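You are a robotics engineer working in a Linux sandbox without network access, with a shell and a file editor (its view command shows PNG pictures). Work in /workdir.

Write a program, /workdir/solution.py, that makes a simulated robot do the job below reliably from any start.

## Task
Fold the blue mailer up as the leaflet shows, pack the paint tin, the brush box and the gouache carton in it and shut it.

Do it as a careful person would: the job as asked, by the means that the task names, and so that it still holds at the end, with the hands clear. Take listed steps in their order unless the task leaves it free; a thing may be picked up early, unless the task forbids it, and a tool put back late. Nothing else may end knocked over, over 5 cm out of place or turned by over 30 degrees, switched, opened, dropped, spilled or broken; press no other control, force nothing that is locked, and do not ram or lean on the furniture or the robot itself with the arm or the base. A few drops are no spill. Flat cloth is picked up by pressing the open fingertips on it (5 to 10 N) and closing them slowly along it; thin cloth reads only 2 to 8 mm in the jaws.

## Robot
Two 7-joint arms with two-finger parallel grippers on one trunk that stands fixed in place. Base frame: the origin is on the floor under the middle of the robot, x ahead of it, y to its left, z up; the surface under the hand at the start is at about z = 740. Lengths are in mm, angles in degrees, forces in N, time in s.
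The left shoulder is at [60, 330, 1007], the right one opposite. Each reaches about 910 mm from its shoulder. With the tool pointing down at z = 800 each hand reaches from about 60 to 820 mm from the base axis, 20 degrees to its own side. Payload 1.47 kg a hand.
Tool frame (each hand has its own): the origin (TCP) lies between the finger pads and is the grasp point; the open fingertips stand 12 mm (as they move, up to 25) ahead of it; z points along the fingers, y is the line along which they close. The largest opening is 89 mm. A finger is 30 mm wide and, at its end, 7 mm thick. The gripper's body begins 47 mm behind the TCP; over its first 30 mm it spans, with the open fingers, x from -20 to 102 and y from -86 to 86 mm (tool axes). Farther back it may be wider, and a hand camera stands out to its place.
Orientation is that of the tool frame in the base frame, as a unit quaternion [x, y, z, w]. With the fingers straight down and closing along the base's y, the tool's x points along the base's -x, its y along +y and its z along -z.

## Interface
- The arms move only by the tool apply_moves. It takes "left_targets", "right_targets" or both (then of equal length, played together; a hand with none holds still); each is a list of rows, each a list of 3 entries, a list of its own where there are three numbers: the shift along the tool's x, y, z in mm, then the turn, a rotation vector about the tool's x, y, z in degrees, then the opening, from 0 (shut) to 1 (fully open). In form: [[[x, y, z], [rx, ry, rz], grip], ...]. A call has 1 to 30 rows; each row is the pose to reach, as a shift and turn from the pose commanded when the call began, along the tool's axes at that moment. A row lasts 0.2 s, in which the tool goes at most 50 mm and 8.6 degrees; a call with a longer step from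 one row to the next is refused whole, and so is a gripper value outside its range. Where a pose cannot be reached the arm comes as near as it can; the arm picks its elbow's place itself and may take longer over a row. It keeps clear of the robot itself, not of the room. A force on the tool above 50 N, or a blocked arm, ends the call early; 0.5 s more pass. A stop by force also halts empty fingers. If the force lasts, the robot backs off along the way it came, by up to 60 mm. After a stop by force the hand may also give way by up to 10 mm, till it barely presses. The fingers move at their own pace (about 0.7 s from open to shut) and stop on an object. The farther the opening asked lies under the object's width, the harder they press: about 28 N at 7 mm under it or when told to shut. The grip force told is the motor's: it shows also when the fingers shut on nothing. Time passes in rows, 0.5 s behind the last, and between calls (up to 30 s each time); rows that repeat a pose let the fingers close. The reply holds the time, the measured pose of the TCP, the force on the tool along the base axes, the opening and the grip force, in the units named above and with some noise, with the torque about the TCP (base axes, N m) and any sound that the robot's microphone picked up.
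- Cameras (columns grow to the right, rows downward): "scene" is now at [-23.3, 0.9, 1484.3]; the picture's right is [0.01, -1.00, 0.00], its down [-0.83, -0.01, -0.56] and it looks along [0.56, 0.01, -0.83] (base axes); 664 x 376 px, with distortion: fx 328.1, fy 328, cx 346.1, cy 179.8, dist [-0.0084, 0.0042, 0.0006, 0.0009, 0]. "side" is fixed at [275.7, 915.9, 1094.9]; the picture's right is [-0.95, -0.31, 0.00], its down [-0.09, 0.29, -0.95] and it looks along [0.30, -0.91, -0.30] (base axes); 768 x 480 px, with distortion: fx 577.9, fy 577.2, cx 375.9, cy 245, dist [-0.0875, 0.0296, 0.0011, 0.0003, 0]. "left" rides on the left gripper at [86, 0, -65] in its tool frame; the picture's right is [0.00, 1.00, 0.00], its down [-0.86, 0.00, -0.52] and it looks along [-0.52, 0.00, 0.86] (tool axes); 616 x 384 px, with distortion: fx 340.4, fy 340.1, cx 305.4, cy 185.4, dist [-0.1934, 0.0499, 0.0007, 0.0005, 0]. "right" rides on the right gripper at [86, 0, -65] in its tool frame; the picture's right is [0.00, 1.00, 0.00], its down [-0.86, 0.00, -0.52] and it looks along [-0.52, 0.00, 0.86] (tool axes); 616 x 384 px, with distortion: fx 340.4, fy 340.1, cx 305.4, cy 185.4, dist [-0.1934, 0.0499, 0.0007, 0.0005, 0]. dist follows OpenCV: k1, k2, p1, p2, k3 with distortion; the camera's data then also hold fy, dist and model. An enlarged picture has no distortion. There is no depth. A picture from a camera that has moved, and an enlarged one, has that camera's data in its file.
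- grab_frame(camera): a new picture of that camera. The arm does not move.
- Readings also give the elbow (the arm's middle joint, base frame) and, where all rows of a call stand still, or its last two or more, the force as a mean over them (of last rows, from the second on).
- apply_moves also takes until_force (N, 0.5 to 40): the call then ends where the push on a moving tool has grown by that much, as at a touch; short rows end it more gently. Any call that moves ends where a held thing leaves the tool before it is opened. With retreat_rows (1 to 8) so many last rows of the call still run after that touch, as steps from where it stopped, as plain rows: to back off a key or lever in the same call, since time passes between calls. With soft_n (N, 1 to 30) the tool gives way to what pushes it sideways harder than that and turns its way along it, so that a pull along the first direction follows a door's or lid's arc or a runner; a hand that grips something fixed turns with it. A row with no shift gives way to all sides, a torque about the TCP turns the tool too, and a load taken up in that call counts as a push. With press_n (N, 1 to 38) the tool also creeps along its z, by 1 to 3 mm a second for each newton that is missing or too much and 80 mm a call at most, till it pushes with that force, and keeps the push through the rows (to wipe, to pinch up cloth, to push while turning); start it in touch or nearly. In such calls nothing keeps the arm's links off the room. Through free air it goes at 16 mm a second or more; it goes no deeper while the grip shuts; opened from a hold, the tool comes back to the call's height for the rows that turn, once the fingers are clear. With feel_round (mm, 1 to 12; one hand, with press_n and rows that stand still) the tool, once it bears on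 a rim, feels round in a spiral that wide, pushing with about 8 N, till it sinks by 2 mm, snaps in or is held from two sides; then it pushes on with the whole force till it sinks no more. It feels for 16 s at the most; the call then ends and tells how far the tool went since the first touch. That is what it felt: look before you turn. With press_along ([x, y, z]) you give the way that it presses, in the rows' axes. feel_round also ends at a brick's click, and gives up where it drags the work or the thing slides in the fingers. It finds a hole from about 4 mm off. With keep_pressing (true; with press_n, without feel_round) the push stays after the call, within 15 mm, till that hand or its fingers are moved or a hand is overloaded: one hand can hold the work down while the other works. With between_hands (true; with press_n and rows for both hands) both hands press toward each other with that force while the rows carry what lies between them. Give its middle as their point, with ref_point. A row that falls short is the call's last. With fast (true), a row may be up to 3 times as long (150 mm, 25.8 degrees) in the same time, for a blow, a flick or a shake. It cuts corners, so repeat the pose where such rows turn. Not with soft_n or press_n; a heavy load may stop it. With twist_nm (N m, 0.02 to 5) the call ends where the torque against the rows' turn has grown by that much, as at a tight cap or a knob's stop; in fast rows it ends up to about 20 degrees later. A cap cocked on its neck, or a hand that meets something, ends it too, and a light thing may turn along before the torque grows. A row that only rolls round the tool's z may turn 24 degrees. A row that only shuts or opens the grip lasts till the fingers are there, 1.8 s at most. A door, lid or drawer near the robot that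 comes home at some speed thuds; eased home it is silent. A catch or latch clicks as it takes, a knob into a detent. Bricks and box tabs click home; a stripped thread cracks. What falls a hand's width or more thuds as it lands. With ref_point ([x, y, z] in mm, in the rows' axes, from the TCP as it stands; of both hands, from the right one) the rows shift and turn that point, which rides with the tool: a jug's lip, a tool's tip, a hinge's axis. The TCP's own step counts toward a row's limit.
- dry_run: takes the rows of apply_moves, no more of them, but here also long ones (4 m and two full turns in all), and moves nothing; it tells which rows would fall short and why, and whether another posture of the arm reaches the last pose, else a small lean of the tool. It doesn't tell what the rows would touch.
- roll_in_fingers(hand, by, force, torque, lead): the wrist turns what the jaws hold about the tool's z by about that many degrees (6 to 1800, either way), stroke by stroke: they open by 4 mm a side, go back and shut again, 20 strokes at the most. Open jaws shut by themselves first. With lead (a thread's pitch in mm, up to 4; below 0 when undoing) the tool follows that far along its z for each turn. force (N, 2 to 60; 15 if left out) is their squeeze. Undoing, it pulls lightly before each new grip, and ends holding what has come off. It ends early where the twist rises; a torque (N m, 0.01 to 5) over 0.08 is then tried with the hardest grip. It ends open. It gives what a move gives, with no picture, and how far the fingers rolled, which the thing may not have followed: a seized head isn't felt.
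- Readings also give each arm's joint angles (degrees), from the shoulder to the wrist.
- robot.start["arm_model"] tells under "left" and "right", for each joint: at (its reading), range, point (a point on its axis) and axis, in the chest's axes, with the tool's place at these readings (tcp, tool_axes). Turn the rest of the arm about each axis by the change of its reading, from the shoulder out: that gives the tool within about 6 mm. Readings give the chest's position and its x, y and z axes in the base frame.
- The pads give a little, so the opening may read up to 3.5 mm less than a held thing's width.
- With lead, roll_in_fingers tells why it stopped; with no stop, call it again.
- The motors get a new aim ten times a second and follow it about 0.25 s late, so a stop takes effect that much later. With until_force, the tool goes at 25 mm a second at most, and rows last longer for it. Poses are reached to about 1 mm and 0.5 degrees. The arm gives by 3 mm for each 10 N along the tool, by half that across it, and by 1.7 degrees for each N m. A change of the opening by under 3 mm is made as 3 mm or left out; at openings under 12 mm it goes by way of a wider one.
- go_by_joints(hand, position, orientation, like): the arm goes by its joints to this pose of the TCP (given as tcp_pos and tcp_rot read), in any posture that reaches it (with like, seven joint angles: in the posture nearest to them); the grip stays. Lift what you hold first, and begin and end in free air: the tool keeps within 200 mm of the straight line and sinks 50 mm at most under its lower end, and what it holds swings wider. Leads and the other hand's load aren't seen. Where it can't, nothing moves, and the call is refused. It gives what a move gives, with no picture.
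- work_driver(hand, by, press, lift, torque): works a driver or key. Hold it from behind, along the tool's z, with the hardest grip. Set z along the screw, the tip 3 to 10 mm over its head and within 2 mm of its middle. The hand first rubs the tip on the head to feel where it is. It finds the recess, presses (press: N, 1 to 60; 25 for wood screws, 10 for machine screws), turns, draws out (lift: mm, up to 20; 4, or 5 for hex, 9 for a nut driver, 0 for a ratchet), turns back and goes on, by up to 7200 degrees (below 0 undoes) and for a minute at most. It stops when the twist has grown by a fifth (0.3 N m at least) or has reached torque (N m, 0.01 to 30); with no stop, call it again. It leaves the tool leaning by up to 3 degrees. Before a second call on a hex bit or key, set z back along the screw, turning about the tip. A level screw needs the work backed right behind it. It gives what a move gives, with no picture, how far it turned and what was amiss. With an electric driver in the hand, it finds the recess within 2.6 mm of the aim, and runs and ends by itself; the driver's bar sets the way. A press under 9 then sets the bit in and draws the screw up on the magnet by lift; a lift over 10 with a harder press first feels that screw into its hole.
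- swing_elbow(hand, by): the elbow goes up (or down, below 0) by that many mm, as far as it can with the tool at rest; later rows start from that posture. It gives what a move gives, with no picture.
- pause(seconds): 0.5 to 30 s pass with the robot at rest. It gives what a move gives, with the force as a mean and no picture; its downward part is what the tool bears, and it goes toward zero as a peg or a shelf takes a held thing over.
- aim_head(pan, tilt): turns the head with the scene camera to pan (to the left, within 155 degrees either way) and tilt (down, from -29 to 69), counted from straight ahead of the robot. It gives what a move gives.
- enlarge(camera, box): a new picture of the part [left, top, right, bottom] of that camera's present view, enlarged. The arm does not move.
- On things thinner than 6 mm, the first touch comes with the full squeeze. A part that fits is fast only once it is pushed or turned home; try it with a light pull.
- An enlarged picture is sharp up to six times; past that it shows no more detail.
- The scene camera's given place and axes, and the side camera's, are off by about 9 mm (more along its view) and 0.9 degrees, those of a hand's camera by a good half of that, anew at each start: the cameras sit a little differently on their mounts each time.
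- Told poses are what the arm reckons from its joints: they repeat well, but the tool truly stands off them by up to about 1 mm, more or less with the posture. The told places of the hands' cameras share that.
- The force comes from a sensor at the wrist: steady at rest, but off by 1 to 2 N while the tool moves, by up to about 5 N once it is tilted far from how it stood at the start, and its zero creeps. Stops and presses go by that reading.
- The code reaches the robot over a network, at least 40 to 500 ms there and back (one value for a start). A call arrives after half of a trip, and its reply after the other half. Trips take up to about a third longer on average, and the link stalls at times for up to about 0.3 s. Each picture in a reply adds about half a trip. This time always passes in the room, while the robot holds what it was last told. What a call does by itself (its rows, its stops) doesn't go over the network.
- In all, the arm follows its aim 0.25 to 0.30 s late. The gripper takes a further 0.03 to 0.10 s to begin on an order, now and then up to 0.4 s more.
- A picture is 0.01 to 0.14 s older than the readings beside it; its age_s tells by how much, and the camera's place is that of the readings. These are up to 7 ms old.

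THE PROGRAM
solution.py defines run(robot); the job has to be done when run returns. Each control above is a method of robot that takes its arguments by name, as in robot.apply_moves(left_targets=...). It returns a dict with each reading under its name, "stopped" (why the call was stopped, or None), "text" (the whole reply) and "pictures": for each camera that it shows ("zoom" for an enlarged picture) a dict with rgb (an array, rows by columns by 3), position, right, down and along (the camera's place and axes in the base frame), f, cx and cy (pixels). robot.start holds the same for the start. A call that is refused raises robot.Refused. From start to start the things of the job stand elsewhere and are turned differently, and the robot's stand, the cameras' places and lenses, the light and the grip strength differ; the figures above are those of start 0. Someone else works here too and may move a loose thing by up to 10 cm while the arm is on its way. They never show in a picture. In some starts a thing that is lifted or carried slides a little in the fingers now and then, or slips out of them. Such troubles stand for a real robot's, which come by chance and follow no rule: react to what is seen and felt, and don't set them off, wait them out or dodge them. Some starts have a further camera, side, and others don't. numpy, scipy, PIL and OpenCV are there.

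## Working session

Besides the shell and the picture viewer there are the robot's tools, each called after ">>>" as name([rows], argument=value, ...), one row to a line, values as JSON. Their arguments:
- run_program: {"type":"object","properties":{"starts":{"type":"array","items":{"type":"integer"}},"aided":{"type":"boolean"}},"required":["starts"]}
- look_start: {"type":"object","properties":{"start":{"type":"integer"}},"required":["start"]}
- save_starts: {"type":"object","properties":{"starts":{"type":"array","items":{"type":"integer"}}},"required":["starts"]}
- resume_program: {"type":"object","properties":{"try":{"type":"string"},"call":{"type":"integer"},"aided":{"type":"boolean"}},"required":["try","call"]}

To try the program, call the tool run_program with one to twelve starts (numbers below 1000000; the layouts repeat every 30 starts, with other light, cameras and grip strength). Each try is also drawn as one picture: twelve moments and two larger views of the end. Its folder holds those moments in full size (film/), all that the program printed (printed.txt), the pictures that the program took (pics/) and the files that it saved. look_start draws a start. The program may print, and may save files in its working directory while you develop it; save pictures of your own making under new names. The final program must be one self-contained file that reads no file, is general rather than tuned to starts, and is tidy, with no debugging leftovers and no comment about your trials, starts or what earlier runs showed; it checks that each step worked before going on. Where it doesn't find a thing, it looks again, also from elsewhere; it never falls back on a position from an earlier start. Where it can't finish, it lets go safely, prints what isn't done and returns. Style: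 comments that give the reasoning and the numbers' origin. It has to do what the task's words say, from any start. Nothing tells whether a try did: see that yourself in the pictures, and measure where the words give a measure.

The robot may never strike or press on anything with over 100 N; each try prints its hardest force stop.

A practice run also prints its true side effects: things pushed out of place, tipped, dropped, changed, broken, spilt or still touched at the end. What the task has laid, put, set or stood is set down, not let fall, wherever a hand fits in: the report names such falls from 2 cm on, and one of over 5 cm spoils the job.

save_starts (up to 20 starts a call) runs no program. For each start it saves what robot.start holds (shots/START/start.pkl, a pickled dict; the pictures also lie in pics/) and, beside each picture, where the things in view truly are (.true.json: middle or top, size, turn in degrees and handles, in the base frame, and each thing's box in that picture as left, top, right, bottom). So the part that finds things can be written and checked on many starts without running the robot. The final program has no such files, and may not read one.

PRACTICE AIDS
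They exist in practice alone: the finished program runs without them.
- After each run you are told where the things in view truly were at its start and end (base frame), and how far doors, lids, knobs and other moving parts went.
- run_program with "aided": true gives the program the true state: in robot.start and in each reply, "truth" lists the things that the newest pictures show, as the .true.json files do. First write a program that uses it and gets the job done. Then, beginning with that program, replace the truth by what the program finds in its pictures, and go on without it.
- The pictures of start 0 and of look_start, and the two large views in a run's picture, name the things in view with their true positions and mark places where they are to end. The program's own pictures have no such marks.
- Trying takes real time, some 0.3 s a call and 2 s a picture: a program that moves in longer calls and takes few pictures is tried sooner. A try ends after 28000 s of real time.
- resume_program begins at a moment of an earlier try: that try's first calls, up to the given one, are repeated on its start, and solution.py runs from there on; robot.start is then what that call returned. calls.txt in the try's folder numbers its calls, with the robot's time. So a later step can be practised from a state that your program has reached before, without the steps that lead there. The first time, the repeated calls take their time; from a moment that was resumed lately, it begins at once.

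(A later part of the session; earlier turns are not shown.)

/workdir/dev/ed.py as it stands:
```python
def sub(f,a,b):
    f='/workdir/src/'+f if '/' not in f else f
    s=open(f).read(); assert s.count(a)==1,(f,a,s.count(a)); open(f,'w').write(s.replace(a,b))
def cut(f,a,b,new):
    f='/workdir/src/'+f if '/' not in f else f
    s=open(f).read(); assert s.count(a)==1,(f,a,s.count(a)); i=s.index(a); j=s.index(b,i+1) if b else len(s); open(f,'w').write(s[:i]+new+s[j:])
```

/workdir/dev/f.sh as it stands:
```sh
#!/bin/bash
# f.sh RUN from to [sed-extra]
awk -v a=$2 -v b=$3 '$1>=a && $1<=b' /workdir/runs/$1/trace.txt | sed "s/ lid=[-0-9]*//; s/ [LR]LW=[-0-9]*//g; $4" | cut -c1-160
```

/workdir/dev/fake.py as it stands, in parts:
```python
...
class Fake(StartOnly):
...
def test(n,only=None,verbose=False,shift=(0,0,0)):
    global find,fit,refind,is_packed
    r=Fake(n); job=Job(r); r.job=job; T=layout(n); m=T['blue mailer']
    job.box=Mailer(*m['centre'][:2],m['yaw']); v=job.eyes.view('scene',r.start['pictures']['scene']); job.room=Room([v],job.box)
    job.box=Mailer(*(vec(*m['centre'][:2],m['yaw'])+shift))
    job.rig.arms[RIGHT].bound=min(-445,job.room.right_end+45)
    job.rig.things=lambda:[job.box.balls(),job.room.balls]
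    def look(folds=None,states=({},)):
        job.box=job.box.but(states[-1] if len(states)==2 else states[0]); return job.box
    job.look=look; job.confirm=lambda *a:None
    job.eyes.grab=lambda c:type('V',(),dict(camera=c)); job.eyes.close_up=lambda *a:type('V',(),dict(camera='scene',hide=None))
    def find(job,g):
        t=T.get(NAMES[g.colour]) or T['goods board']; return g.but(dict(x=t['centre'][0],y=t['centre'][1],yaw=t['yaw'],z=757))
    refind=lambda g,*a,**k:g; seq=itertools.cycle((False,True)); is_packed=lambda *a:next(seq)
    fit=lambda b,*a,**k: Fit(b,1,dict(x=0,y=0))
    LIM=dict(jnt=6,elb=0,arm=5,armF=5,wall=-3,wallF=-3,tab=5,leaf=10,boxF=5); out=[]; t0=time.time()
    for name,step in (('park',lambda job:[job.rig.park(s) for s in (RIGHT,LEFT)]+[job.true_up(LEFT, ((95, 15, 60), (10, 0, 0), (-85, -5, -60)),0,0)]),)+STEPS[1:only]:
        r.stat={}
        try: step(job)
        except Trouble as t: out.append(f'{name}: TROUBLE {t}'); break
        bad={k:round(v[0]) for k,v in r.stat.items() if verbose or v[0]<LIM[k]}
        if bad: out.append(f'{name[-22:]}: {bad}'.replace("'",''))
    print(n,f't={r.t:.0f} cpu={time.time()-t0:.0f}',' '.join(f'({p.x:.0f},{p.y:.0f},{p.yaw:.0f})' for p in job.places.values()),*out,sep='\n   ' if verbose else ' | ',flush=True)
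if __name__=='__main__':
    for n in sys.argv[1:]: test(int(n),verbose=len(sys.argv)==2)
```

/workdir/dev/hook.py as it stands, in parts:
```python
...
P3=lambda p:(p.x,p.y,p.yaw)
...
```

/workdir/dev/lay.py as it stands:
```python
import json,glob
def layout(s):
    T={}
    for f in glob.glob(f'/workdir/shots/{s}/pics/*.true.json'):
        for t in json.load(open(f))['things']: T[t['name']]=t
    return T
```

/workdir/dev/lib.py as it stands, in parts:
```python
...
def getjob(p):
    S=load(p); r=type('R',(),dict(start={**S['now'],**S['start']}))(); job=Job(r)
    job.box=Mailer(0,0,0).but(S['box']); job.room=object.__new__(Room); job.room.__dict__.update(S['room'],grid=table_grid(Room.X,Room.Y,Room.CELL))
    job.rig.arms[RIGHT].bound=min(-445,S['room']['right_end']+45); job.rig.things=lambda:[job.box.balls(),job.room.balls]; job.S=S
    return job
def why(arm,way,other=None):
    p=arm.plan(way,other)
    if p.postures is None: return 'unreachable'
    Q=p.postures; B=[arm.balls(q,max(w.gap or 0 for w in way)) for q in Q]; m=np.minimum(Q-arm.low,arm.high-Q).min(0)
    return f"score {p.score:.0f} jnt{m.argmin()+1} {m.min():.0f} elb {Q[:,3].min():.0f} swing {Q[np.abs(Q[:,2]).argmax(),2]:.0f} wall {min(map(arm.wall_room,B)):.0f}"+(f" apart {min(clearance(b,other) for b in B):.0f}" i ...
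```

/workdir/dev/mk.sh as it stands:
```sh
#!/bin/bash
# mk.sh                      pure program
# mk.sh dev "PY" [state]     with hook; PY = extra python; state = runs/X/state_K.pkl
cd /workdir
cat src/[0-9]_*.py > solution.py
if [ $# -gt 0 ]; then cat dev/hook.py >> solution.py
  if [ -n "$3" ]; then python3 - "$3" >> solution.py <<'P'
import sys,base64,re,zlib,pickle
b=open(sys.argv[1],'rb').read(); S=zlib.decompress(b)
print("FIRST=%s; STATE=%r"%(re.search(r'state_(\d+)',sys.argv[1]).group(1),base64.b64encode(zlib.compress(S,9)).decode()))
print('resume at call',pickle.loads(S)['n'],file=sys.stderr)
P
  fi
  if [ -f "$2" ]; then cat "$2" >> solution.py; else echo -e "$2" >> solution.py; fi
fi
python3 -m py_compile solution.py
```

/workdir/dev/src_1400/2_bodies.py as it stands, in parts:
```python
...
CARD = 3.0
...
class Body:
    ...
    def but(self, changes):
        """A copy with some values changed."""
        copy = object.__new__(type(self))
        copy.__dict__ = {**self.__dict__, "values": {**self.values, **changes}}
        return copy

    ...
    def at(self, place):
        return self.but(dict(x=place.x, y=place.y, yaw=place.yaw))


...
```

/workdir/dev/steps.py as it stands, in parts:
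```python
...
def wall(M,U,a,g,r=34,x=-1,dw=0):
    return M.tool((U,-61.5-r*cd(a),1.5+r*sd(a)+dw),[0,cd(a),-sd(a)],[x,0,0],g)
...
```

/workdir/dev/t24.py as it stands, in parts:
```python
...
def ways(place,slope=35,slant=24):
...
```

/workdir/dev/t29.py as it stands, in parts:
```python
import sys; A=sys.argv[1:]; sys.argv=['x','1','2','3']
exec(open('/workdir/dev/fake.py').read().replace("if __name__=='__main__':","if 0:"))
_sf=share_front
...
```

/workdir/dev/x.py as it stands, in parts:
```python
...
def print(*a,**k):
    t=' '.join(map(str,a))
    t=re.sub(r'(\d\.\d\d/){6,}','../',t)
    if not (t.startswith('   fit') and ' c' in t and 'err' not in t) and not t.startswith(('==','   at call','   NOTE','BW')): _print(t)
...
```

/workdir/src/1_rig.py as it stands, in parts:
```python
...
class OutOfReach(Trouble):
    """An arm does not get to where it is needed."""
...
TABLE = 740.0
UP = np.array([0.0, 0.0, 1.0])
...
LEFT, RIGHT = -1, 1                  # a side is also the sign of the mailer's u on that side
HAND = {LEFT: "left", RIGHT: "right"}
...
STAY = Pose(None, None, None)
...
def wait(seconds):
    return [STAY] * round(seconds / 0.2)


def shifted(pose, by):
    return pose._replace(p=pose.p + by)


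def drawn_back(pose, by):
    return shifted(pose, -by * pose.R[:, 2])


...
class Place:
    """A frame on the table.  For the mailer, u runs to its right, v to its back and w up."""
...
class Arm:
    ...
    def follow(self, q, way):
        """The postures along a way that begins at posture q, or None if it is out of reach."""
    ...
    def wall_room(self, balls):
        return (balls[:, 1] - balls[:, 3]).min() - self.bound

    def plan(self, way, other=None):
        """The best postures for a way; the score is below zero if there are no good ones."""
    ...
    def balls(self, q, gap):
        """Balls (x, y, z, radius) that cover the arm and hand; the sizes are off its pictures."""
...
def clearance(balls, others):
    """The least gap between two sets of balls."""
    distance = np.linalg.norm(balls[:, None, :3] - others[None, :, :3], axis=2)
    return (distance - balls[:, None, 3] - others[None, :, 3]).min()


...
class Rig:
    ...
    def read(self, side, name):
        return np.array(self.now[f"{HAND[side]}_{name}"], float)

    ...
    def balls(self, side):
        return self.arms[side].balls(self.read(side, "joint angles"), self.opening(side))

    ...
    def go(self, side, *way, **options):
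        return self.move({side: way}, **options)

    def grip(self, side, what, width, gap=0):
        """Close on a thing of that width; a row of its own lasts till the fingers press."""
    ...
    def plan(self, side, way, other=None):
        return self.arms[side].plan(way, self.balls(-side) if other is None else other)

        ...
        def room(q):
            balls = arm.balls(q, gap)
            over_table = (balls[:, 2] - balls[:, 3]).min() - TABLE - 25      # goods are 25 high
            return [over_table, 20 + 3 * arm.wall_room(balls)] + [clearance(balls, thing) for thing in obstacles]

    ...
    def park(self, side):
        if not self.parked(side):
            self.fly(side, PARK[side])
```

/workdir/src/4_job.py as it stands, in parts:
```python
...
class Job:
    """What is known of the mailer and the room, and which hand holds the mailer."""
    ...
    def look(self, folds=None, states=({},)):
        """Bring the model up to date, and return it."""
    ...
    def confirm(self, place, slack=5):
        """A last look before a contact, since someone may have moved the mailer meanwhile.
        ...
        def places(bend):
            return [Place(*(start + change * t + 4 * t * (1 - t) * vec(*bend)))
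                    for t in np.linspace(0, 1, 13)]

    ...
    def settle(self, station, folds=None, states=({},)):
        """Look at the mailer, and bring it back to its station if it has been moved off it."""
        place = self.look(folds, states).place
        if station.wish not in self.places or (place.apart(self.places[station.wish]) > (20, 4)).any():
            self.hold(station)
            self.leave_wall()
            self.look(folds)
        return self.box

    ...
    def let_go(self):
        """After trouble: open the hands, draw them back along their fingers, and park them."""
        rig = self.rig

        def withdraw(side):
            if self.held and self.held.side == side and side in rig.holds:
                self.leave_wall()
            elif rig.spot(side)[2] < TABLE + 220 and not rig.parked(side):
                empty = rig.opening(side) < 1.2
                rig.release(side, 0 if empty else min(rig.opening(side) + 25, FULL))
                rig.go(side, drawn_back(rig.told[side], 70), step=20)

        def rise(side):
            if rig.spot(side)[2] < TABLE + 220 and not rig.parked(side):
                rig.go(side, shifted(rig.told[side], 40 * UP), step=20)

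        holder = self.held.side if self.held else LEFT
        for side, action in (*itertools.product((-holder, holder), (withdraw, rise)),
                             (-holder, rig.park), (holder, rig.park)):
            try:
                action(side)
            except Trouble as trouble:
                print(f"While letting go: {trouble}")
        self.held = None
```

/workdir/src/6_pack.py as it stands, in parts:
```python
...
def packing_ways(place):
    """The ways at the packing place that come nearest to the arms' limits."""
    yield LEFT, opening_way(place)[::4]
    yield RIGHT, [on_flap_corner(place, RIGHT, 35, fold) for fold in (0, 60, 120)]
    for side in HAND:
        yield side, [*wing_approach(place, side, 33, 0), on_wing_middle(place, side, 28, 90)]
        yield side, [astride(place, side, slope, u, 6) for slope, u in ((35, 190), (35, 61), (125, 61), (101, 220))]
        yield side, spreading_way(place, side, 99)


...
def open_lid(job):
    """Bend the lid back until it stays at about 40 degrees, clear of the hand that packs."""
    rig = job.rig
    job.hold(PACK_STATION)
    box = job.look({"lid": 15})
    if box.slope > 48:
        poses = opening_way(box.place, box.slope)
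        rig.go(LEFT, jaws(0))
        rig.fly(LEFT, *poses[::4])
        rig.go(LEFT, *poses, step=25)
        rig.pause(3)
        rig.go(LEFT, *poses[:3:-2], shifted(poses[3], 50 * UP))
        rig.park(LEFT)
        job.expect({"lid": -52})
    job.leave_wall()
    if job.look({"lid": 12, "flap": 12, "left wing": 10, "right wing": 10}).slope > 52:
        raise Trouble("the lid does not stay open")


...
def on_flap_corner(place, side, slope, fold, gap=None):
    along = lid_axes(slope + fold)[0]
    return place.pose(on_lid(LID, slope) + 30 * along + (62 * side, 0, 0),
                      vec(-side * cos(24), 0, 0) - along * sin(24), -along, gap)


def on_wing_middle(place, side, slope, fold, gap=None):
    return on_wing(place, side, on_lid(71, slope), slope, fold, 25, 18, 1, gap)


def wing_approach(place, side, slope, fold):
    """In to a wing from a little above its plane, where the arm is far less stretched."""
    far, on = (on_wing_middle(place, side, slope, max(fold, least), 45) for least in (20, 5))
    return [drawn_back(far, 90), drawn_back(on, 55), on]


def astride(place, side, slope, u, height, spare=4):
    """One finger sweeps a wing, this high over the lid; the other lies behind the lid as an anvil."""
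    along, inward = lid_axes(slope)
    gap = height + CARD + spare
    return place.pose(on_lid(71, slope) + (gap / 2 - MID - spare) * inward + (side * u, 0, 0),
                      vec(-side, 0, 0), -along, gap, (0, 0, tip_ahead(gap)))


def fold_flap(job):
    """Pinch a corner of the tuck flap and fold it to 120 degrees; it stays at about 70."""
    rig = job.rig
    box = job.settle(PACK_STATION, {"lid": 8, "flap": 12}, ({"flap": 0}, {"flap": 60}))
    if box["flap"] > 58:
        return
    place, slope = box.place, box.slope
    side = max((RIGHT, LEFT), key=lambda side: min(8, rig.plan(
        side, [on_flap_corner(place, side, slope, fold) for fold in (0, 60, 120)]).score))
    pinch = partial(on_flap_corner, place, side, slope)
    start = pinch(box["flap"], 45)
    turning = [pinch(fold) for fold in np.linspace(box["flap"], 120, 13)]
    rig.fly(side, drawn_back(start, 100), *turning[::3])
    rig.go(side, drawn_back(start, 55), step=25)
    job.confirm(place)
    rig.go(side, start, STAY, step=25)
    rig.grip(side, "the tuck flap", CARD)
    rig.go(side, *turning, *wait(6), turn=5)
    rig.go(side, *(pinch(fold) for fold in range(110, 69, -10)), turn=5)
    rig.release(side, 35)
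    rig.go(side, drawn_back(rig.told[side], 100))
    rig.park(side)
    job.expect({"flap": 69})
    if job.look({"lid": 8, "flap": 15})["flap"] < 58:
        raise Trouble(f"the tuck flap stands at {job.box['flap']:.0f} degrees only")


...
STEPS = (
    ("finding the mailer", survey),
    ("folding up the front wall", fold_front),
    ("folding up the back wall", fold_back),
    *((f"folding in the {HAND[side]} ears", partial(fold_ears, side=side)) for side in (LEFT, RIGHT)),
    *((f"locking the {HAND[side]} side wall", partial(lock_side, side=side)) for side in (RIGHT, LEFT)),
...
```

```bash
cd /workdir; export OMP_NUM_THREADS=1; cat > /tmp/e3.py <<'E'
exec(open('/workdir/dev/ed.py').read())
s=open('/workdir/src/1_rig.py').read()
s+='''
    def park_both(self):
        with suppress(OutOfReach):               # the other arm may have to go first
            self.park(LEFT)
        self.park(RIGHT)
        self.park(LEFT)

    def ease_off(self, side, by):
        """Shift a hand by so much, or by as much of it as keeps its arm off the wall."""
        arm, here = self.arms[side], self.told[side]
        least = min(arm.wall_room(self.balls(side)), -10)       # the bound has 45 mm to spare
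        for share in (1, 0.6, 0.3):
            goal = shifted(here, share * by)
            postures = arm.follow(self.read(side, "joint angles"), [here, goal])
            if postures is not None and arm.wall_room(arm.balls(postures[-1], here.gap)) >= least:
                self.go(side, goal, step=20)
                return
'''
open('/workdir/src/1_rig.py','w').write(s)
sub('4_job.py','rig.go(side, drawn_back(rig.told[side], 70), step=20)','rig.ease_off(side, -70 * rig.told[side].R[:, 2])')
sub('4_job.py','rig.go(side, shifted(rig.told[side], 40 * UP), step=20)','rig.ease_off(side, 40 * UP)')
sub('4_job.py','''                             (-holder, rig.park), (holder, rig.park)):''','''                             (-holder, rig.park), (holder, rig.park), (-holder, rig.park)):''')
sub('5_fold.py','''    for side in HAND:
        rig.park(side)
    job.look()
''','''    rig.park_both()
    job.look()
''')
sub('6_pack.py','''    for side in HAND:
        job.rig.park(side)
''','''    job.rig.park_both()
''')
sub('6_pack.py','''    for side in HAND:
        rig.park(side)
''','''    rig.park_both()
''')
E
python3 /tmp/e3.py; grep -n "park(" src/*.py; cat > /tmp/a85.py <<'E'
import sys; sys.argv=['x','0','0']
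exec(open('/workdir/dev/fake.py').read().split("if __name__")[0])
import copy
def audit(n,dx,dy,dyaw,slope=34,wing=-3):
    global fit
    r=Fake(n); J=getjob('/workdir/runs/103_start83/state_12.pkl'); job=Job(r); r.job=job
    job.room=J.room; job.rig.arms[RIGHT].bound=J.rig.arms[RIGHT].bound
    job.box=J.box.at(Place(455+dx,140+dy,-93+dyaw)).but({'lid':slope-J.box['back'],'left wing':wing,'right wing':wing}); job.locked={1,-1}
    job.rig.things=lambda:[job.box.balls(),job.room.balls]
    job.look=lambda *a,**k:job.box; job.settle=job.look; job.confirm=lambda *a:None
    job.rig.park_both(); out=[]; scores=[]
    fly=job.rig.fly
    def f(side,*way,other=None):
        scores.append(round(job.rig.plan(side,way,other).score)); fly(side,*way,other=other)
    job.rig.fly=f
    LIM=dict(jnt=6,elb=0,arm=5,armF=5,wall=-3,wallF=-3,tab=5,leaf=10,boxF=5)
    for name,step in STEPS[12:]:
        r.stat={}; scores.clear()
        try: step(job)
        except Trouble as t: out.append(f'{name}: TROUBLE {t}'); break
        bad={k:round(v[0]) for k,v in r.stat.items() if v[0]<LIM[k]}
        out.append(f'{name[-5:]}: {[s for s in scores if s<8]} {bad or ""}'.replace("'",''))
    print((dx,dy,dyaw,slope),*out,sep=' | ',flush=True)
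for c in [(0,0,0),(20,0,0),(-20,0,0),(0,20,0),(0,-20,0),(14,14,-4),(14,-14,4),(-14,14,4),(-14,-14,-4),(14,14,4),(14,-14,-4),(0,0,0,26),(0,0,0,50),(14,14,-4,28)]: audit(0,*c)
E
python3 /tmp/a85.py
```

```text
src/1_rig.py:487:    def park(self, side):
src/1_rig.py:493:            self.park(LEFT)
src/1_rig.py:494:        self.park(RIGHT)
src/1_rig.py:495:        self.park(LEFT)
src/4_job.py:98:            self.rig.park(RIGHT)
src/4_job.py:118:        rig.park(side)
src/4_job.py:231:        rig.park(-side)
src/4_job.py:240:        self.rig.park(-hold.side)
src/4_job.py:256:        self.rig.park(hold.side)
src/5_fold.py:11:        rig.park(side)
src/5_fold.py:159:    rig.park(holder)
src/5_fold.py:161:    rig.park(folder)
src/5_fold.py:325:    rig.park(side)
src/5_fold.py:405:    rig.park(side)
src/6_pack.py:47:        rig.park(LEFT)
src/6_pack.py:239:    rig.park(RIGHT)
src/6_pack.py:292:    rig.park(side)
(0, 0, 0, 34) |  flap: []  | wings: [7]  | e lid: [] 
(20, 0, 0, 34) |  flap: []  | wings: [] {leaf: -3} | e lid: [] 
(-20, 0, 0, 34) |  flap: []  | wings: [6]  | e lid: [] 
(0, 20, 0, 34) |  flap: []  | wings: [6]  | e lid: [] 
(0, -20, 0, 34) |  flap: []  | wings: [6]  | e lid: [] 
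(14, 14, -4, 34) |  flap: []  | wings: [] {leaf: -10} | e lid: [] 
(14, -14, 4, 34) | folding the tuck flap: TROUBLE the right arm cannot reach there
(-14, 14, 4, 34) |  flap: []  | wings: [7]  | e lid: [] 
(-14, -14, -4, 34) |  flap: []  | wings: [6]  | e lid: [] 
(14, 14, 4, 34) | folding the tuck flap: TROUBLE the right arm cannot reach there
(14, -14, -4, 34) |  flap: []  | wings: [] {leaf: -11} | e lid: [] 
(0, 0, 0, 26) |  flap: []  | wings: [7] {leaf: 2} | e lid: [] 
(0, 0, 0, 50) |  flap: []  | wings: [7]  | e lid: [] 
(14, 14, -4, 28) |  flap: []  | wings: [] {leaf: -21} | e lid: [] 
```

```bash
cd /workdir; export OMP_NUM_THREADS=1; cat > /tmp/e4.py <<'E'
exec(open('/workdir/dev/ed.py').read())
sub('4_job.py','> (20, 4)).any()','> (12, 3)).any()')
sub('6_pack.py','''    yield RIGHT, [on_flap_corner(place, RIGHT, 35, fold) for fold in (0, 60, 120)]
''','''    yield RIGHT, flap_way(place, RIGHT, 33, 0)
''')
sub('6_pack.py','''def on_wing_middle(''','''def flap_way(place, side, slope, fold):
    """In to a corner of the tuck flap from a little above its plane, and round with it."""
    far, on = (on_flap_corner(place, side, slope, max(fold, least), 45) for least in (15, 3))
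    return [drawn_back(far, 100), drawn_back(on, 55), on] + [on_flap_corner(place, side, slope, f) for f in (60, 120)]


def on_wing_middle(''')
cut('6_pack.py','''    side = max((RIGHT, LEFT), key=lambda side: min(8, rig.plan(''','''    rig.grip(side, "the tuck flap", CARD)''','''    ways = {side: flap_way(place, side, slope, box["flap"]) for side in (RIGHT, LEFT)}
    side = max(ways, key=lambda side: min(8, rig.plan(side, ways[side]).score))
    pinch = partial(on_flap_corner, place, side, slope)
    rig.fly(side, *ways[side])
    rig.go(side, ways[side][1], step=25)
    job.confirm(place)
    rig.go(side, ways[side][2], STAY, step=25)
''')
sub('6_pack.py','''    rig.go(side, *turning, *wait(6), turn=5)
''','''    rig.go(side, *(pinch(fold) for fold in np.linspace(box["flap"], 120, 13)[1:]), *wait(6), turn=5)
''')
E
python3 /tmp/e4.py; sed -n '/^def fold_flap/,/^def spreading_way/p' src/6_pack.py
sed -i 's/^for c in .*/for c in [(0,0,0),(12,0,0),(-12,0,0),(0,12,0),(0,-12,0),(9,9,-3),(9,-9,3),(-9,9,3),(-9,-9,-3),(9,9,3),(9,-9,-3),(0,0,0,26),(0,0,0,50),(9,9,-3,28),(14,14,4,28)]: audit(0,*c)/' /tmp/a85.py; python3 /tmp/a85.py
```

```text
def fold_flap(job):
    """Pinch a corner of the tuck flap and fold it to 120 degrees; it stays at about 70."""
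    rig = job.rig
    box = job.settle(PACK_STATION, {"lid": 8, "flap": 12}, ({"flap": 0}, {"flap": 60}))
    if box["flap"] > 58:
        return
    place, slope = box.place, box.slope
    ways = {side: flap_way(place, side, slope, box["flap"]) for side in (RIGHT, LEFT)}
    side = max(ways, key=lambda side: min(8, rig.plan(side, ways[side]).score))
    pinch = partial(on_flap_corner, place, side, slope)
    rig.fly(side, *ways[side])
    rig.go(side, ways[side][1], step=25)
    job.confirm(place)
    rig.go(side, ways[side][2], STAY, step=25)
    rig.grip(side, "the tuck flap", CARD)
    rig.go(side, *(pinch(fold) for fold in np.linspace(box["flap"], 120, 13)[1:]), *wait(6), turn=5)
    rig.go(side, *(pinch(fold) for fold in range(110, 69, -10)), turn=5)
    rig.release(side, 35)
    rig.go(side, drawn_back(rig.told[side], 100))
    rig.park(side)
    job.expect({"flap": 69})
    if job.look({"lid": 8, "flap": 15})["flap"] < 58:
        raise Trouble(f"the tuck flap stands at {job.box['flap']:.0f} degrees only")


def spreading_way(place, side, slope):
(0, 0, 0, 34) |  flap: []  | wings: [7]  | e lid: [] 
(12, 0, 0, 34) |  flap: []  | wings: [] {leaf: 4} | e lid: [] 
(-12, 0, 0, 34) |  flap: []  | wings: [6]  | e lid: [] 
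(0, 12, 0, 34) |  flap: []  | wings: [6]  | e lid: [] 
(0, -12, 0, 34) |  flap: []  | wings: [7]  | e lid: [] 
(9, 9, -3, 34) |  flap: []  | wings: [] {leaf: -2} | e lid: [] 
(9, -9, 3, 34) |  flap: []  | wings: [7]  | e lid: [] 
(-9, 9, 3, 34) |  flap: []  | wings: []  | e lid: [] 
(-9, -9, -3, 34) |  flap: []  | wings: [7]  | e lid: [] 
(9, 9, 3, 34) |  flap: []  | wings: [7]  | e lid: [] 
(9, -9, -3, 34) |  flap: []  | wings: [] {leaf: -1} | e lid: [] 
(0, 0, 0, 26) |  flap: []  | wings: [7] {leaf: 2} | e lid: [] 
(0, 0, 0, 50) |  flap: []  | wings: [7]  | e lid: [] 
(9, 9, -3, 28) |  flap: []  | wings: [] {leaf: -14} | e lid: [] 
(14, 14, 4, 28) | folding the tuck flap: TROUBLE the right arm cannot reach there
```

```bash
cd /workdir; export OMP_NUM_THREADS=1; cat > /tmp/a86.py <<'E'
exec(open('/workdir/dev/lib.py').read())
job=getjob('/workdir/runs/103_start83/state_12.pkl'); rig=job.rig
tall=job.room.balls[job.room.balls[:,2]>TABLE+70]; print('tall x',tall[:,0].min(),'y',tall[:,1].min(),tall[:,1].max())
print([ (k,v['centre'],v.get('size'),v.get('yaw')) for k,v in job.S['truth'].items() if 'leaf' in k])
for P,sl in ((Place(458,139,-93),34),(Place(464,149,-90),30),(Place(469,154,-89),28),(Place(464,149,-96),28)):
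    for side in HAND:
        w=flap_way(P,side,sl,0)
        print('flap',side,sl,[why(rig.arms[side],[p]) [:22] for p in w],why(rig.arms[side],w)[:30])
    for side in HAND:
        for nm,w in (('appr',wing_approach(P,side,sl,0)+[on_wing_middle(P,side,28,f) for f in (30,60,90)]),('astr',[astride(P,side,sl,190,38),astride(P,side,sl,61,6)])):
            pl=rig.plan(side,w)
            if pl.postures is not None: print('  ',nm,side,[round(clearance(rig.arms[side].balls(q,45),tall)+15) for q in pl.postures])
E
python3 /tmp/a86.py; python3 - <<'E'
exec(open('/workdir/dev/lib.py').read())
for n in range(30):
    T=layout(n); print(n,[(k,np.round(v['centre']),round(v['yaw'])) for k,v in T.items() if 'leaf' in k])
E
```

```text
tall x 740.0 y -160.0 640.0
[]
flap -1 34 ['unreachable', 'unreachable', 'score 16 jnt4 51 elb 4', 'score 20 jnt4 83 elb 9', 'score 20 jnt4 59 elb 1'] unreachable
flap 1 34 ['score 20 jnt2 69 elb 7', 'score 20 jnt2 61 elb 6', 'score 20 jnt2 61 elb 6', 'score 20 jnt4 80 elb 1', 'score 20 jnt5 45 elb 1'] score 20 jnt5 46 elb 64 swing 
   appr -1 [30, 14, 20, 29, 33, 39, 55, 68, 82, 98]
   astr -1 [84, 83, 82, 80]
   appr 1 [226, 197, 181, 167, 166, 165, 164, 162, 156, 150]
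   astr 1 [259, 235, 216, 189]
flap -1 30 ['unreachable', 'unreachable', 'score 14 jnt4 47 elb 4', 'score 20 jnt2 83 elb 9', 'score 20 jnt4 59 elb 1'] unreachable
flap 1 30 ['score 17 jnt4 54 elb 5', 'score 12 jnt4 41 elb 3', 'score 15 jnt2 47 elb 4', 'score 20 jnt2 80 elb 9', 'score 20 jnt5 51 elb 1'] score 12 jnt4 41 elb 38 swing 
   appr -1 [25, 12, 17, 24, 29, 36, 49, 59, 70, 84]
   astr -1 [91, 87, 84, 80]
   appr 1 [191, 164, 149, 137, 140, 142, 143, 142, 138, 130]
   astr 1 [235, 214, 195, 172]
flap -1 28 ['unreachable', 'unreachable', 'score 12 jnt4 40 elb 3', 'score 20 jnt2 81 elb 9', 'score 20 jnt4 60 elb 1'] unreachable
flap 1 28 ['score 8 jnt4 37 elb 34', 'unreachable', 'unreachable', 'score 20 jnt2 76 elb 8', 'score 20 jnt5 54 elb 1'] unreachable
   appr -1 [22, 8, 12, 21, 25, 34, 45, 54, 64, 76]
   astr -1 [90, 83, 80, 77]
   appr 1 [176, 149, 135, 124, 127, 131, 133, 133, 130, 119]
   astr 1 [223, 204, 185, 164]
flap -1 28 ['unreachable', 'unreachable', 'unreachable', 'score 20 jnt2 77 elb 8', 'score 20 jnt4 66 elb 1'] unreachable
flap 1 28 ['score 20 jnt2 66 elb 7', 'score 20 jnt7 57 elb 6', 'score 20 jnt7 58 elb 6', 'score 20 jnt4 83 elb 9', 'score 20 jnt5 44 elb 1'] score 20 jnt5 44 elb 63 swing 
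   appr -1 [2, -14, -5, 10, 16, 27, 44, 58, 74, 88]
   astr -1 [55, 56, 57, 59]
   appr 1 [222, 195, 178, 164, 166, 168, 166, 163, 156, 149]
   astr 1 [259, 235, 213, 186]
0 []
1 []
2 []
3 []
4 []
5 []
6 []
7 []
8 []
9 []
10 []
11 []
12 []
13 []
14 []
15 []
16 []
17 []
18 []
19 []
20 []
21 []
22 []
23 []
24 []
25 []
26 []
27 []
28 []
29 []
```

```bash
cd /workdir; export OMP_NUM_THREADS=1; cat > /tmp/e5.py <<'E'
exec(open('/workdir/dev/ed.py').read())
sub('6_pack.py','for least in (15, 3))','for least in (18, 7))')
sub('6_pack.py','for least in (20, 5))','for least in (20, 7))')
E
python3 /tmp/e5.py; python3 /tmp/a85.py & (time python3 dev/fake.py 0 1 2 3 4 5 6 7) 2>&1 | cut -c1-260; wait
```

```text
(0, 0, 0, 34) |  flap: []  | wings: [7]  | e lid: [] 
(12, 0, 0, 34) |  flap: []  | wings: [] {leaf: 8} | e lid: [] 
(-12, 0, 0, 34) |  flap: []  | wings: [6]  | e lid: [] 
(0, 12, 0, 34) |  flap: []  | wings: [6]  | e lid: [] 
0 | t=137 cpu=6 | (450,245,-66) | folding up the back wall: TROUBLE the back wall stands at 42 degrees only
1 | t=136 cpu=5 | (450,245,-66) | folding up the back wall: TROUBLE the back wall stands at 42 degrees only
2 | t=133 cpu=4 | (450,245,-66) | folding up the back wall: TROUBLE the back wall stands at 42 degrees only
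3 | t=139 cpu=7 | (450,245,-66) | folding up the back wall: TROUBLE the back wall stands at 42 degrees only
4 | t=136 cpu=8 | (465,245,-66) | folding up the back wall: TROUBLE the back wall stands at 42 degrees only
5 | t=137 cpu=9 | (480,245,-66) | folding up the back wall: TROUBLE the back wall stands at 42 degrees only
6 | t=134 cpu=5 | (450,245,-66) | folding up the back wall: TROUBLE the back wall stands at 42 degrees only
7 | t=135 cpu=7 | (450,245,-66) | folding up the back wall: TROUBLE the back wall stands at 42 degrees only

real	0m51.726s
user	0m51.110s
sys	0m0.119s
(0, -12, 0, 34) |  flap: []  | wings: [7]  | e lid: [] 
(9, 9, -3, 34) |  flap: []  | wings: [] {leaf: 1} | e lid: [] 
(9, -9, 3, 34) |  flap: []  | wings: [7]  | e lid: [] 
(-9, 9, 3, 34) |  flap: []  | wings: []  | e lid: [] 
(-9, -9, -3, 34) |  flap: []  | wings: [7]  | e lid: [] 
(9, 9, 3, 34) |  flap: []  | wings: [7]  | e lid: [] 
(9, -9, -3, 34) |  flap: []  | wings: [] {leaf: 2} | e lid: [] 
(0, 0, 0, 26) |  flap: []  | wings: [7] {leaf: 3} | e lid: [] 
(0, 0, 0, 50) |  flap: []  | wings: [7]  | e lid: [] 
(9, 9, -3, 28) |  flap: []  | wings: [] {leaf: -12} | e lid: [] 
(14, 14, 4, 28) | folding the tuck flap: TROUBLE the right arm cannot reach there
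```

```bash
cd /workdir; export OMP_NUM_THREADS=1; sed -i 's/states\[-1\] if len(states)==2 else states\[0\]/states[-1] if len(states) in (2,3) and "flap" not in states[0] else states[0]/; s/refind=lambda g,\*a,\*\*k:g;/refind=lambda g,*a,**k:g[0];/' dev/fake.py; (timeout 560 python3 dev/fake.py $(seq 0 14) > /tmp/f1.txt 2>&1 &  timeout 560 python3 dev/fake.py $(seq 15 29) > /tmp/f2.txt 2>&1; wait); cut -c1-300 /tmp/f1.txt /tmp/f2.txt
```

```text
0 | t=709 cpu=24 | (450,245,-66) (430,200,-112) (475,300,-112) (455,140,-93) | ing the left side wall: {arm: -2}
1 | t=706 cpu=22 | (450,245,-66) (430,200,-112) (475,300,-112) (455,140,-93) | ing the left side wall: {arm: -2}
2 | t=706 cpu=24 | (450,245,-66) (430,200,-112) (475,300,-112) (455,140,-93) | ing the left side wall: {arm: -2}
3 | t=709 cpu=28 | (450,245,-66) (445,200,-112) (475,300,-112) (455,140,-93) | ing the left side wall: {arm: -2}
4 | t=710 cpu=32 | (465,245,-66) (445,230,-105) (475,300,-112) (455,140,-93) | ing the left side wall: {arm: -2}
5 | t=710 cpu=34 | (480,245,-66) (460,230,-105) (475,300,-112) (455,140,-93) | ing the left side wall: {arm: -2}
6 | t=708 cpu=27 | (450,245,-66) (430,200,-112) (475,300,-112) (440,170,-93) | ing the left side wall: {arm: -2}
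7 | t=708 cpu=33 | (450,245,-66) (430,200,-112) (475,300,-112) (455,140,-93) | ing the left side wall: {arm: -2}
8 | t=708 cpu=26 | (450,245,-66) (430,200,-112) (475,300,-112) (455,140,-93) | ing the left side wall: {arm: -2}
9 | t=712 cpu=33 | (465,245,-66) (445,230,-105) (475,300,-112) (455,140,-93) | ing the left side wall: {arm: -2}
10 | t=712 cpu=34 | (450,245,-66) (430,200,-112) (475,300,-112) (440,140,-93) | ing the left side wall: {arm: -2}
11 | t=709 cpu=25 | (450,245,-66) (430,200,-112) (475,300,-112) (455,140,-93) | ing the left side wall: {arm: -2}
12 | t=702 cpu=28 | (450,245,-66) (430,200,-112) (475,300,-112) (455,140,-93) | ing the left side wall: {arm: -2}
13 | t=703 cpu=29 | (450,245,-66) (430,200,-112) (475,300,-112) (455,140,-93) | ing the left side wall: {arm: -2}
14 | t=704 cpu=20 | (450,245,-66) (385,230,-112) (445,330,-112) (455,140,-93) | ding up the front wall: {arm: -12} | ing the left side wall: {arm: -2}
15 | t=706 cpu=20 | (375,275,-66) (430,200,-112) (475,300,-112) (455,140,-93) | ing the left side wall: {arm: -2}
16 | t=707 cpu=21 | (450,245,-66) (430,200,-112) (475,300,-112) (455,140,-93) | ing the left side wall: {arm: -2}
17 | t=710 cpu=25 | (390,275,-66) (430,200,-112) (475,300,-112) (455,140,-93) | ing the left side wall: {arm: -2}
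18 | t=716 cpu=18 | (450,245,-66) (430,200,-112) (475,300,-112) (455,140,-93) | ing the left side wall: {arm: -2}
19 | t=700 cpu=27 | (480,245,-66) (475,230,-112) (475,300,-112) (455,140,-93) | ing the left side wall: {arm: -2}
20 | t=704 cpu=23 | (450,245,-66) (430,200,-112) (475,300,-112) (455,140,-93) | ing the left side wall: {arm: -2}
21 | t=713 cpu=21 | (420,245,-66) (430,200,-112) (475,300,-112) (455,140,-93) | ing the left side wall: {arm: -2}
22 | t=707 cpu=29 | (465,245,-66) (460,230,-105) (475,300,-112) (455,140,-93) | ing the left side wall: {arm: -2}
23 | t=727 cpu=26 | (420,245,-66) (430,200,-112) (475,300,-112) (455,140,-93) | ing the left side wall: {arm: -2}
24 | t=736 cpu=30 | (450,245,-66) (430,200,-112) (475,300,-112) (455,140,-93) | ding up the front wall: {jnt: 5} | ing the left side wall: {arm: -2}
25 | t=701 cpu=24 | (450,245,-66) (430,200,-112) (475,300,-112) (455,140,-93) | ing the left side wall: {arm: -2}
26 | t=734 cpu=26 | (450,245,-66) (430,200,-112) (475,300,-112) (455,140,-93) | ding up the front wall: {jnt: 2} | ing the left side wall: {arm: -2}
27 | t=705 cpu=33 | (450,245,-66) (430,200,-112) (475,300,-112) (455,140,-93) | ing the left side wall: {arm: -2}
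28 | t=729 cpu=32 | (450,245,-66) (430,200,-112) (475,300,-112) (455,140,-93) | ing the left side wall: {arm: -2}
29 | t=715 cpu=24 | (450,245,-66) (430,200,-112) (475,300,-112) (455,140,-93) | ing the left side wall: {arm: -2}
```

```bash
cd /workdir; cat > dev/xr.py <<'E'
VERB=0
def _flap(job):
    if job.failures==0: raise OutOfReach("injected")
    fold_flap(job); print('places',[P3(p) for p in job.places.values()])
STEPS=list(STEPS); STEPS[12]=(STEPS[12][0],_flap)
E
dev/mk.sh dev dev/xr.py runs/103_start83/state_12.pkl
```

```text
resume at call 289
```

>>> resume_program(try="103_start83", call=289, aided=true)

```text
start 83: the program ran to its end; ended at 862 s after 115 calls; force stops 0; side effects: none; picture: runs/104_start83/film.png
truly, at the start (base frame, mm): blue mailer middle [345.0, 241.0, 741.0], turned -103.0 degrees; paint tin middle [371.0, -191.0, 757.0], turned 69.0 degrees; blue mailer inside top [349.0, 240.0, 743.0], turned -103.0 degrees; brush box middle [443.0, -220.0, 757.0], turned 69.0 degrees; gouache carton middle [506.0, -244.0, 757.0], turned 69.0 degrees; blue mailer back wall middle [439.0, 219.0, 741.0], turned to -0.0 degrees (shut 90.0, open 0.0); blue mailer right back ear middle [408.0, 95.0, 741.0], turned to 0.0 degrees (shut 90.0, open 0.0); blue mailer lid middle [531.0, 197.0, 741.0], turned to 0.0 degrees (shut 90.0, open 0.0); goods board middle [436.0, -217.0, 744.0], turned 69.0 degrees; blue mailer left back ear middle [467.0, 343.0, 741.0], turned to 0.0 degrees (shut 90.0, open 0.0); blue mailer right outer wall middle [313.0, 107.0, 741.0], turned to 0.0 degrees (shut 90.0, open 0.0); blue mailer left outer wall middle [377.0, 376.0, 741.0], turned to 0.0 degrees (shut 90.0, open 0.0);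 blue mailer front wall middle [252.0, 264.0, 741.0], turned to 0.0 degrees (shut 90.0, open 0.0); blue mailer right lid wing middle [504.0, 82.0, 741.0], turned to 0.0 degrees (shut 90.0, open 0.0); blue mailer left lid wing middle [558.0, 312.0, 741.0], turned to 0.0 degrees (shut 90.0, open 0.0); blue mailer right wall top middle [305.0, 70.0, 741.0], turned to 0.0 degrees (shut 90.0, open 0.0)
truly, at the end (base frame, mm): blue mailer middle [453.0, 273.0, 741.0], turned -104.0 degrees; paint tin middle [451.0, 246.0, 751.0], turned 78.0 degrees; blue mailer inside top [457.0, 272.0, 743.0], turned -104.0 degrees; brush box middle [456.0, 259.0, 767.0], turned 75.0 degrees; gouache carton middle [455.0, 254.0, 783.0], turned 77.0 degrees; blue mailer left lid wing middle [504.0, 357.0, 867.0], turned to 87.4 degrees (shut 90.0, open 0.0); blue mailer tuck flap middle [469.0, 269.0, 936.0], turned to 70.1 degrees (shut 90.0, open 0.0); blue mailer left wall top middle [478.0, 370.0, 810.0], turned to 92.4 degrees (shut 90.0, open 0.0); blue mailer left front ear middle [445.0, 379.0, 775.0], turned to 89.5 degrees (shut 90.0, open 0.0); blue mailer left outer wall middle [479.0, 374.0, 776.0], turned to 89.6 degrees (shut 90.0, open 0.0); blue mailer left inner wall middle [477.0, 367.0, 776.0], turned to 87.0 degrees (shut 90.0, open 0.0); blue mailer lid middle [505.0, 260.0, 870.0], turned to 6.7 degrees (shut 90.0, open 0.0); blue mailer left back ear middle [511.0, 362.0, 775.0], turned to 89.6 degrees (shut 90.0, open 0.0); goods board middle [436.0, -217.0, 744.0], turned 69.0 degrees; blue mailer front wall middle [393.0, 289.0, 776.0], turned to 89.7 degrees (shut 90.0, open 0.0); blue mailer right lid wing middle [459.0, 182.0, 867.0], turned to 101.9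 degrees (shut 90.0, open 0.0)
truly, parts that move: blue mailer back wall turns from 90 (shut) to 0 (open) degrees: -0 at the start, -0 to 91.3 on the way, 90.3 at the end; blue mailer right back ear turns from 90 (shut) to 0 (open) degrees: 0 at the start, -29.8 to 140.9 on the way, 89.6 at the end; blue mailer lid turns from 90 (shut) to 0 (open) degrees: 0 at the start, -94 to 35.1 on the way, 6.7 at the end; blue mailer left back ear turns from 90 (shut) to 0 (open) degrees: 0 at the start, -56.8 to 135.8 on the way, 89.6 at the end; blue mailer right outer wall turns from 90 (shut) to 0 (open) degrees: 0 at the start, 0 to 90.3 on the way, 89.6 at the end; blue mailer left outer wall turns from 90 (shut) to 0 (open) degrees: 0 at the start, 0 to 90.3 on the way, 89.6 at the end; blue mailer front wall turns from 90 (shut) to 0 (open) degrees: 0 at the start, 0 to 105.6 on the way, 89.7 at the end; blue mailer right lid wing turns from 90 (shut) to 0 (open) degrees: 0 at the start, 0 to 172 on the way, 101.9 at the end
   at call 289 BW=89 FW=90 LBE=90 LFE=90 LIW=86 LLW=-2 LOW=90 LWT=93 RBE=90 RFE=90 RIW=90 ROW=90 RWT=89 lid=-56
Trouble in folding the tuck flap: injected.
places [(440.0, 140.0, -100.0)]
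   at call 361 BW=90 FW=90 LBE=90 LFE=90 LIW=86 LLW=87 LOW=90 LWT=93 RBE=90 RFE=90 RIW=91 RLW=88 ROW=90 RWT=89 TF=69 lid=5
Trouble in folding the lid's wings: a wing would not clear its side wall.
   at call 362 BW=90 FW=90 LBE=90 LFE=90 LIW=86 LLW=87 LOW=90 LWT=93 RBE=90 RFE=90 RIW=91 RLW=88 ROW=90 RWT=89 TF=69 lid=5
Trouble in folding the lid's wings: the left arm cannot reach there.
   at call 367 BW=90 FW=90 LBE=90 LFE=90 LIW=86 LLW=87 LOW=90 LWT=93 RBE=90 RFE=90 RIW=91 RLW=101 ROW=90 RWT=89 TF=103 lid=8
Trouble in folding the lid's wings: the mailer has been moved.
   at call 378 BW=90 FW=90 LBE=90 LFE=90 LIW=86 LLW=87 LOW=90 LWT=93 RBE=90 RFE=90 RIW=91 RLW=102 ROW=90 RWT=88 TF=70 lid=4
Trouble in folding the lid's wings: the mailer has been moved.
   at call 389 BW=90 FW=90 LBE=90 LFE=90 LIW=87 LLW=87 LOW=90 LWT=93 RBE=90 RFE=90 RIW=91 RLW=102 ROW=90 RWT=88 TF=70 lid=5
Trouble in folding the lid's wings: the mailer has been moved.
   at call 400 BW=90 FW=90 LBE=90 LFE=90 LIW=87 LLW=87 LOW=90 LWT=93 RBE=90 RFE=90 RIW=92 RLW=102 ROW=90 RWT=88 TF=102 lid=8
Trouble in folding the lid's wings: the mailer has been moved.
Not done: folding the lid's wings, shutting the lid.
BW=90 FW=90 LBE=90 LFE=90 LIW=87 LLW=87 LOW=90 LWT=92 RBE=90 RFE=90 RIW=92 RLW=102 ROW=90 RWT=88 TF=70 lid=7
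```

```bash
cd /workdir; cat runs/104_start83/log.txt | cut -c1-200 | head -60; dev/f.sh 104_start83 358 380
```

```text
   at call 289 BW=89 FW=90 LBE=90 LFE=90 LIW=86 LLW=-2 LOW=90 LWT=93 RBE=90 RFE=90 RIW=90 ROW=90 RWT=89 lid=-56
Trouble in folding the tuck flap: injected.
   fit 290 s0.92 c486 (459,138,-94) e(0,0,0) lid=-57/-56? flap=-0/-1?
   fit 290 s0.92 c486 (459,138,-94) e(0,0,0) lid=-57/-56? flap=-0/-1?
   fit 291 s0.91 c485 (460,138,-94) e(1,0,0)
   fit 291 s0.91 c485 (460,138,-94) e(1,0,0)
   fit 294 s0.89 c151 (460,138,-94) e(1,0,0)
   fit 294 s0.90 c151 (460,138,-94) e(1,0,0)
   fit 298 s0.95 c167 (443,139,-100) e(2,0,-0)t2
   fit 298 s0.93 c167 (443,139,-100) e(2,0,-0)t2
   fit 303 s0.97 c512 (442,139,-100) e(1,0,-0) lid=-56/-56? flap=1/-1?
   fit 303 s0.97 c512 (442,139,-100) e(1,0,-0) lid=-56/-56? flap=1/-1?
   fit 306 s0.96 c512 (442,139,-100) e(1,0,-0)
   fit 306 s0.96 c512 (442,139,-100) e(1,0,-0)
   fit 315 s0.97 c496 (441,139,-100) e(0,0,0) lid=-55/-56? flap=67/69?
   fit 315 s0.97 c496 (441,139,-100) e(0,0,0) lid=-55/-56? flap=67/69?
places [(440.0, 140.0, -100.0)]
== 12 folding the tuck flap n=315 t=680 
   fit 316 s0.98 c496 (441,139,-100) e(0,0,0) lid=-55/-56? LW=-4/-2 RW=-3/0
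   fit 316 s0.97 c496 (441,139,-100) e(0,0,0) lid=-55/-56? LW=-4/-2 RW=-4/0
   fit 320 s0.95 c498 (442,139,-100) e(1,0,0)
   fit 320 s0.95 c498 (442,139,-100) e(1,0,0)
   fit 361 s0.95 c265 (442,139,-99) e(0,0,1) lid=3/5 flap=69/69 LW=88/87 RW=73/88
   fit 361 s0.95 c265 (442,139,-99) e(0,0,1) lid=3/5 flap=69/69 LW=88/87 RW=73/88
   at call 361 BW=90 FW=90 LBE=90 LFE=90 LIW=86 LLW=87 LOW=90 LWT=93 RBE=90 RFE=90 RIW=91 RLW=88 ROW=90 RWT=89 TF=69 lid=5
Trouble in folding the lid's wings: a wing would not clear its side wall.
   fit 362 s0.95 c266 (442,139,-99) e(0,0,1) lid=3/5 LW=88/87 RW=73/88
   fit 362 s0.95 c266 (442,139,-99) e(0,0,1) lid=3/5 LW=88/87 RW=73/88
   at call 362 BW=90 FW=90 LBE=90 LFE=90 LIW=86 LLW=87 LOW=90 LWT=93 RBE=90 RFE=90 RIW=91 RLW=88 ROW=90 RWT=89 TF=69 lid=5
Trouble in folding the lid's wings: the left arm cannot reach there.
   fit 363 s0.95 c266 (442,139,-99) e(0,0,1) lid=3/5 LW=88/87 RW=73/88
   fit 363 s0.95 c266 (442,139,-99) e(0,0,1) lid=2/5 LW=88/87 RW=73/88
   fit 364 s0.95 c265 (442,139,-99) e(0,0,1) RW=73/88
   fit 364 s0.95 c265 (442,139,-99) e(0,0,1) RW=73/88
   fit 367 s0.28 c50 (438,145,-101) e(-4,-24,1) flap=69/103 RW=73/101
   fit 367 s0.34 c79 (439,154,-101) e(-3,-15,1) flap=69/103 RW=73/101
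   at call 367 BW=90 FW=90 LBE=90 LFE=90 LIW=86 LLW=87 LOW=90 LWT=93 RBE=90 RFE=90 RIW=91 RLW=101 ROW=90 RWT=89 TF=103 lid=8
Trouble in folding the lid's wings: the mailer has been moved.
   fit 372 s0.30 c155 (439,143,-101) e(-4,-28,0) lid=4/6 LW=57/87 RW=73/102?
   fit 372 s0.32 c178 (440,149,-101) e(-3,-22,0) lid=3/6 LW=59/87 RW=73/102?
   fit 374 s0.96 c263 (444,171,-101) e(1,0,0) lid=2/6 LW=89/87 RW=68/102?
   fit 374 s0.96 c263 (444,171,-101) e(1,0,0) lid=2/6 LW=89/87 RW=68/102?
   fit 375 s0.95 c264 (444,171,-101) e(1,0,0)
   fit 375 s0.95 c264 (444,171,-101) e(1,0,0)
   fit 378 s0.26 c55 (442,180,-102) e(-5,-25,0) RW=68/102
   fit 378 s0.30 c77 (443,187,-102) e(-4,-18,0) RW=68/102
   at call 378 BW=90 FW=90 LBE=90 LFE=90 LIW=86 LLW=87 LOW=90 LWT=93 RBE=90 RFE=90 RIW=91 RLW=102 ROW=90 RWT=88 TF=70 lid=4
Trouble in folding the lid's wings: the mailer has been moved.
   fit 383 s0.32 c181 (442,179,-102) e(-5,-26,0) lid=1/4 LW=67/87 RW=68/102?
   fit 383 s0.38 c212 (443,186,-101) e(-4,-19,1) lid=-1/4 LW=67/87 RW=68/102?
   fit 385 s0.95 c280 (447,205,-102) e(0,-0,0) lid=2/4 LW=89/87 RW=74/102?
   fit 385 s0.95 c280 (447,205,-102) e(0,-0,0) lid=2/4 LW=89/87 RW=74/102?
   fit 386 s0.94 c280 (447,205,-102) e(0,-0,0)
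   fit 386 s0.94 c280 (447,205,-102) e(0,-0,0)
   fit 389 s0.22 c30 (444,210,-103) e(-7,-30,1) RW=74/102
   fit 389 s0.23 c52 (446,216,-103) e(-5,-24,1) RW=74/102
   at call 389 BW=90 FW=90 LBE=90 LFE=90 LIW=87 LLW=87 LOW=90 LWT=93 RBE=90 RFE=90 RIW=91 RLW=102 ROW=90 RWT=88 TF=70 lid=5
Trouble in folding the lid's wings: the mailer has been moved.
   fit 394 s0.28 c147 (444,207,-103) e(-7,-33,1) lid=3/5 LW=64/87 RW=61/102?
   fit 394 s0.36 c212 (447,222,-103) e(-4,-18,1) lid=2/5 LW=66/87 RW=62/102?
358 go_by 793s |r 98,-50,173 F0,1,1 g45 | BW=90 FW=90 RBE=90 RFE=90 RIW=91 ROW=90 RWT=89 TF=69 @0,0,1 -0
359 go_by 794s |r 98,-50,286 F0,1,1 g45 | BW=90 FW=90 RBE=90 RFE=90 RIW=91 ROW=90 RWT=89 TF=69 @0,0,1 -0
360 go_by 797s | FW=90 LBE=90 LFE=90 LIW=86 LOW=90 LWT=93 TF=69 @0,0,1 -0
365 go_by 807s |r 68,-61,137 F1,1,0 g45 | BW=90 FW=90 RBE=90 RFE=90 RIW=91 ROW=90 RWT=89 TF=70 @-30,-4,1 -4
366 apply 809s |r 68,-61,97 F1,-1,2 g60 | BW=90 FW=90 RBE=90 RFE=90 RIW=91 ROW=90 RWT=89 TF=103 @-29,-5,1 -3
368 apply 812s |r 68,-61,97 F1,-1,2 g85 | BW=90 FW=90 RBE=90 RFE=90 RIW=91 ROW=90 RWT=89 TF=102 @-29,-5,1 -3
369 apply 813s |r 68,-61,165 F0,0,0 g85 | BW=90 FW=90 RBE=90 RFE=90 RIW=91 ROW=90 RWT=89 TF=66 @-31,-5,1 -2
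370 apply 814s |r 68,-62,206 F1,0,0 g85 | BW=90 FW=90 RBE=90 RFE=90 RIW=91 ROW=90 RWT=89 TF=66 @-31,-5,1 -2
371 go_by 817s | BW=90 FW=90 LBE=90 LFE=90 LIW=86 LOW=90 LWT=93 TF=66 @-31,-5,1 -2
376 go_by 823s |r 69,-61,137 F0,0,0 g85 | BW=90 FW=90 RBE=90 RFE=90 RIW=91 ROW=90 RWT=88 TF=70 @-34,-4,1 -1
377 apply 825s |r 68,-62,97 F0,0,1 g60 | BW=90 FW=90 RBE=90 RFE=90 RIW=91 ROW=90 RWT=88 TF=70 @-34,-3,1 -1
379 apply 827s |r 68,-62,97 F0,0,0 g85 | BW=90 FW=90 RBE=90 RFE=90 RIW=91 ROW=90 RWT=88 TF=70 @-34,-3,1 -1
380 apply 828s |r 68,-62,167 F0,0,0 g85 | BW=90 FW=90 RBE=90 RFE=90 RIW=91 ROW=90 RWT=88 TF=70 @-34,-3,1 -1
```

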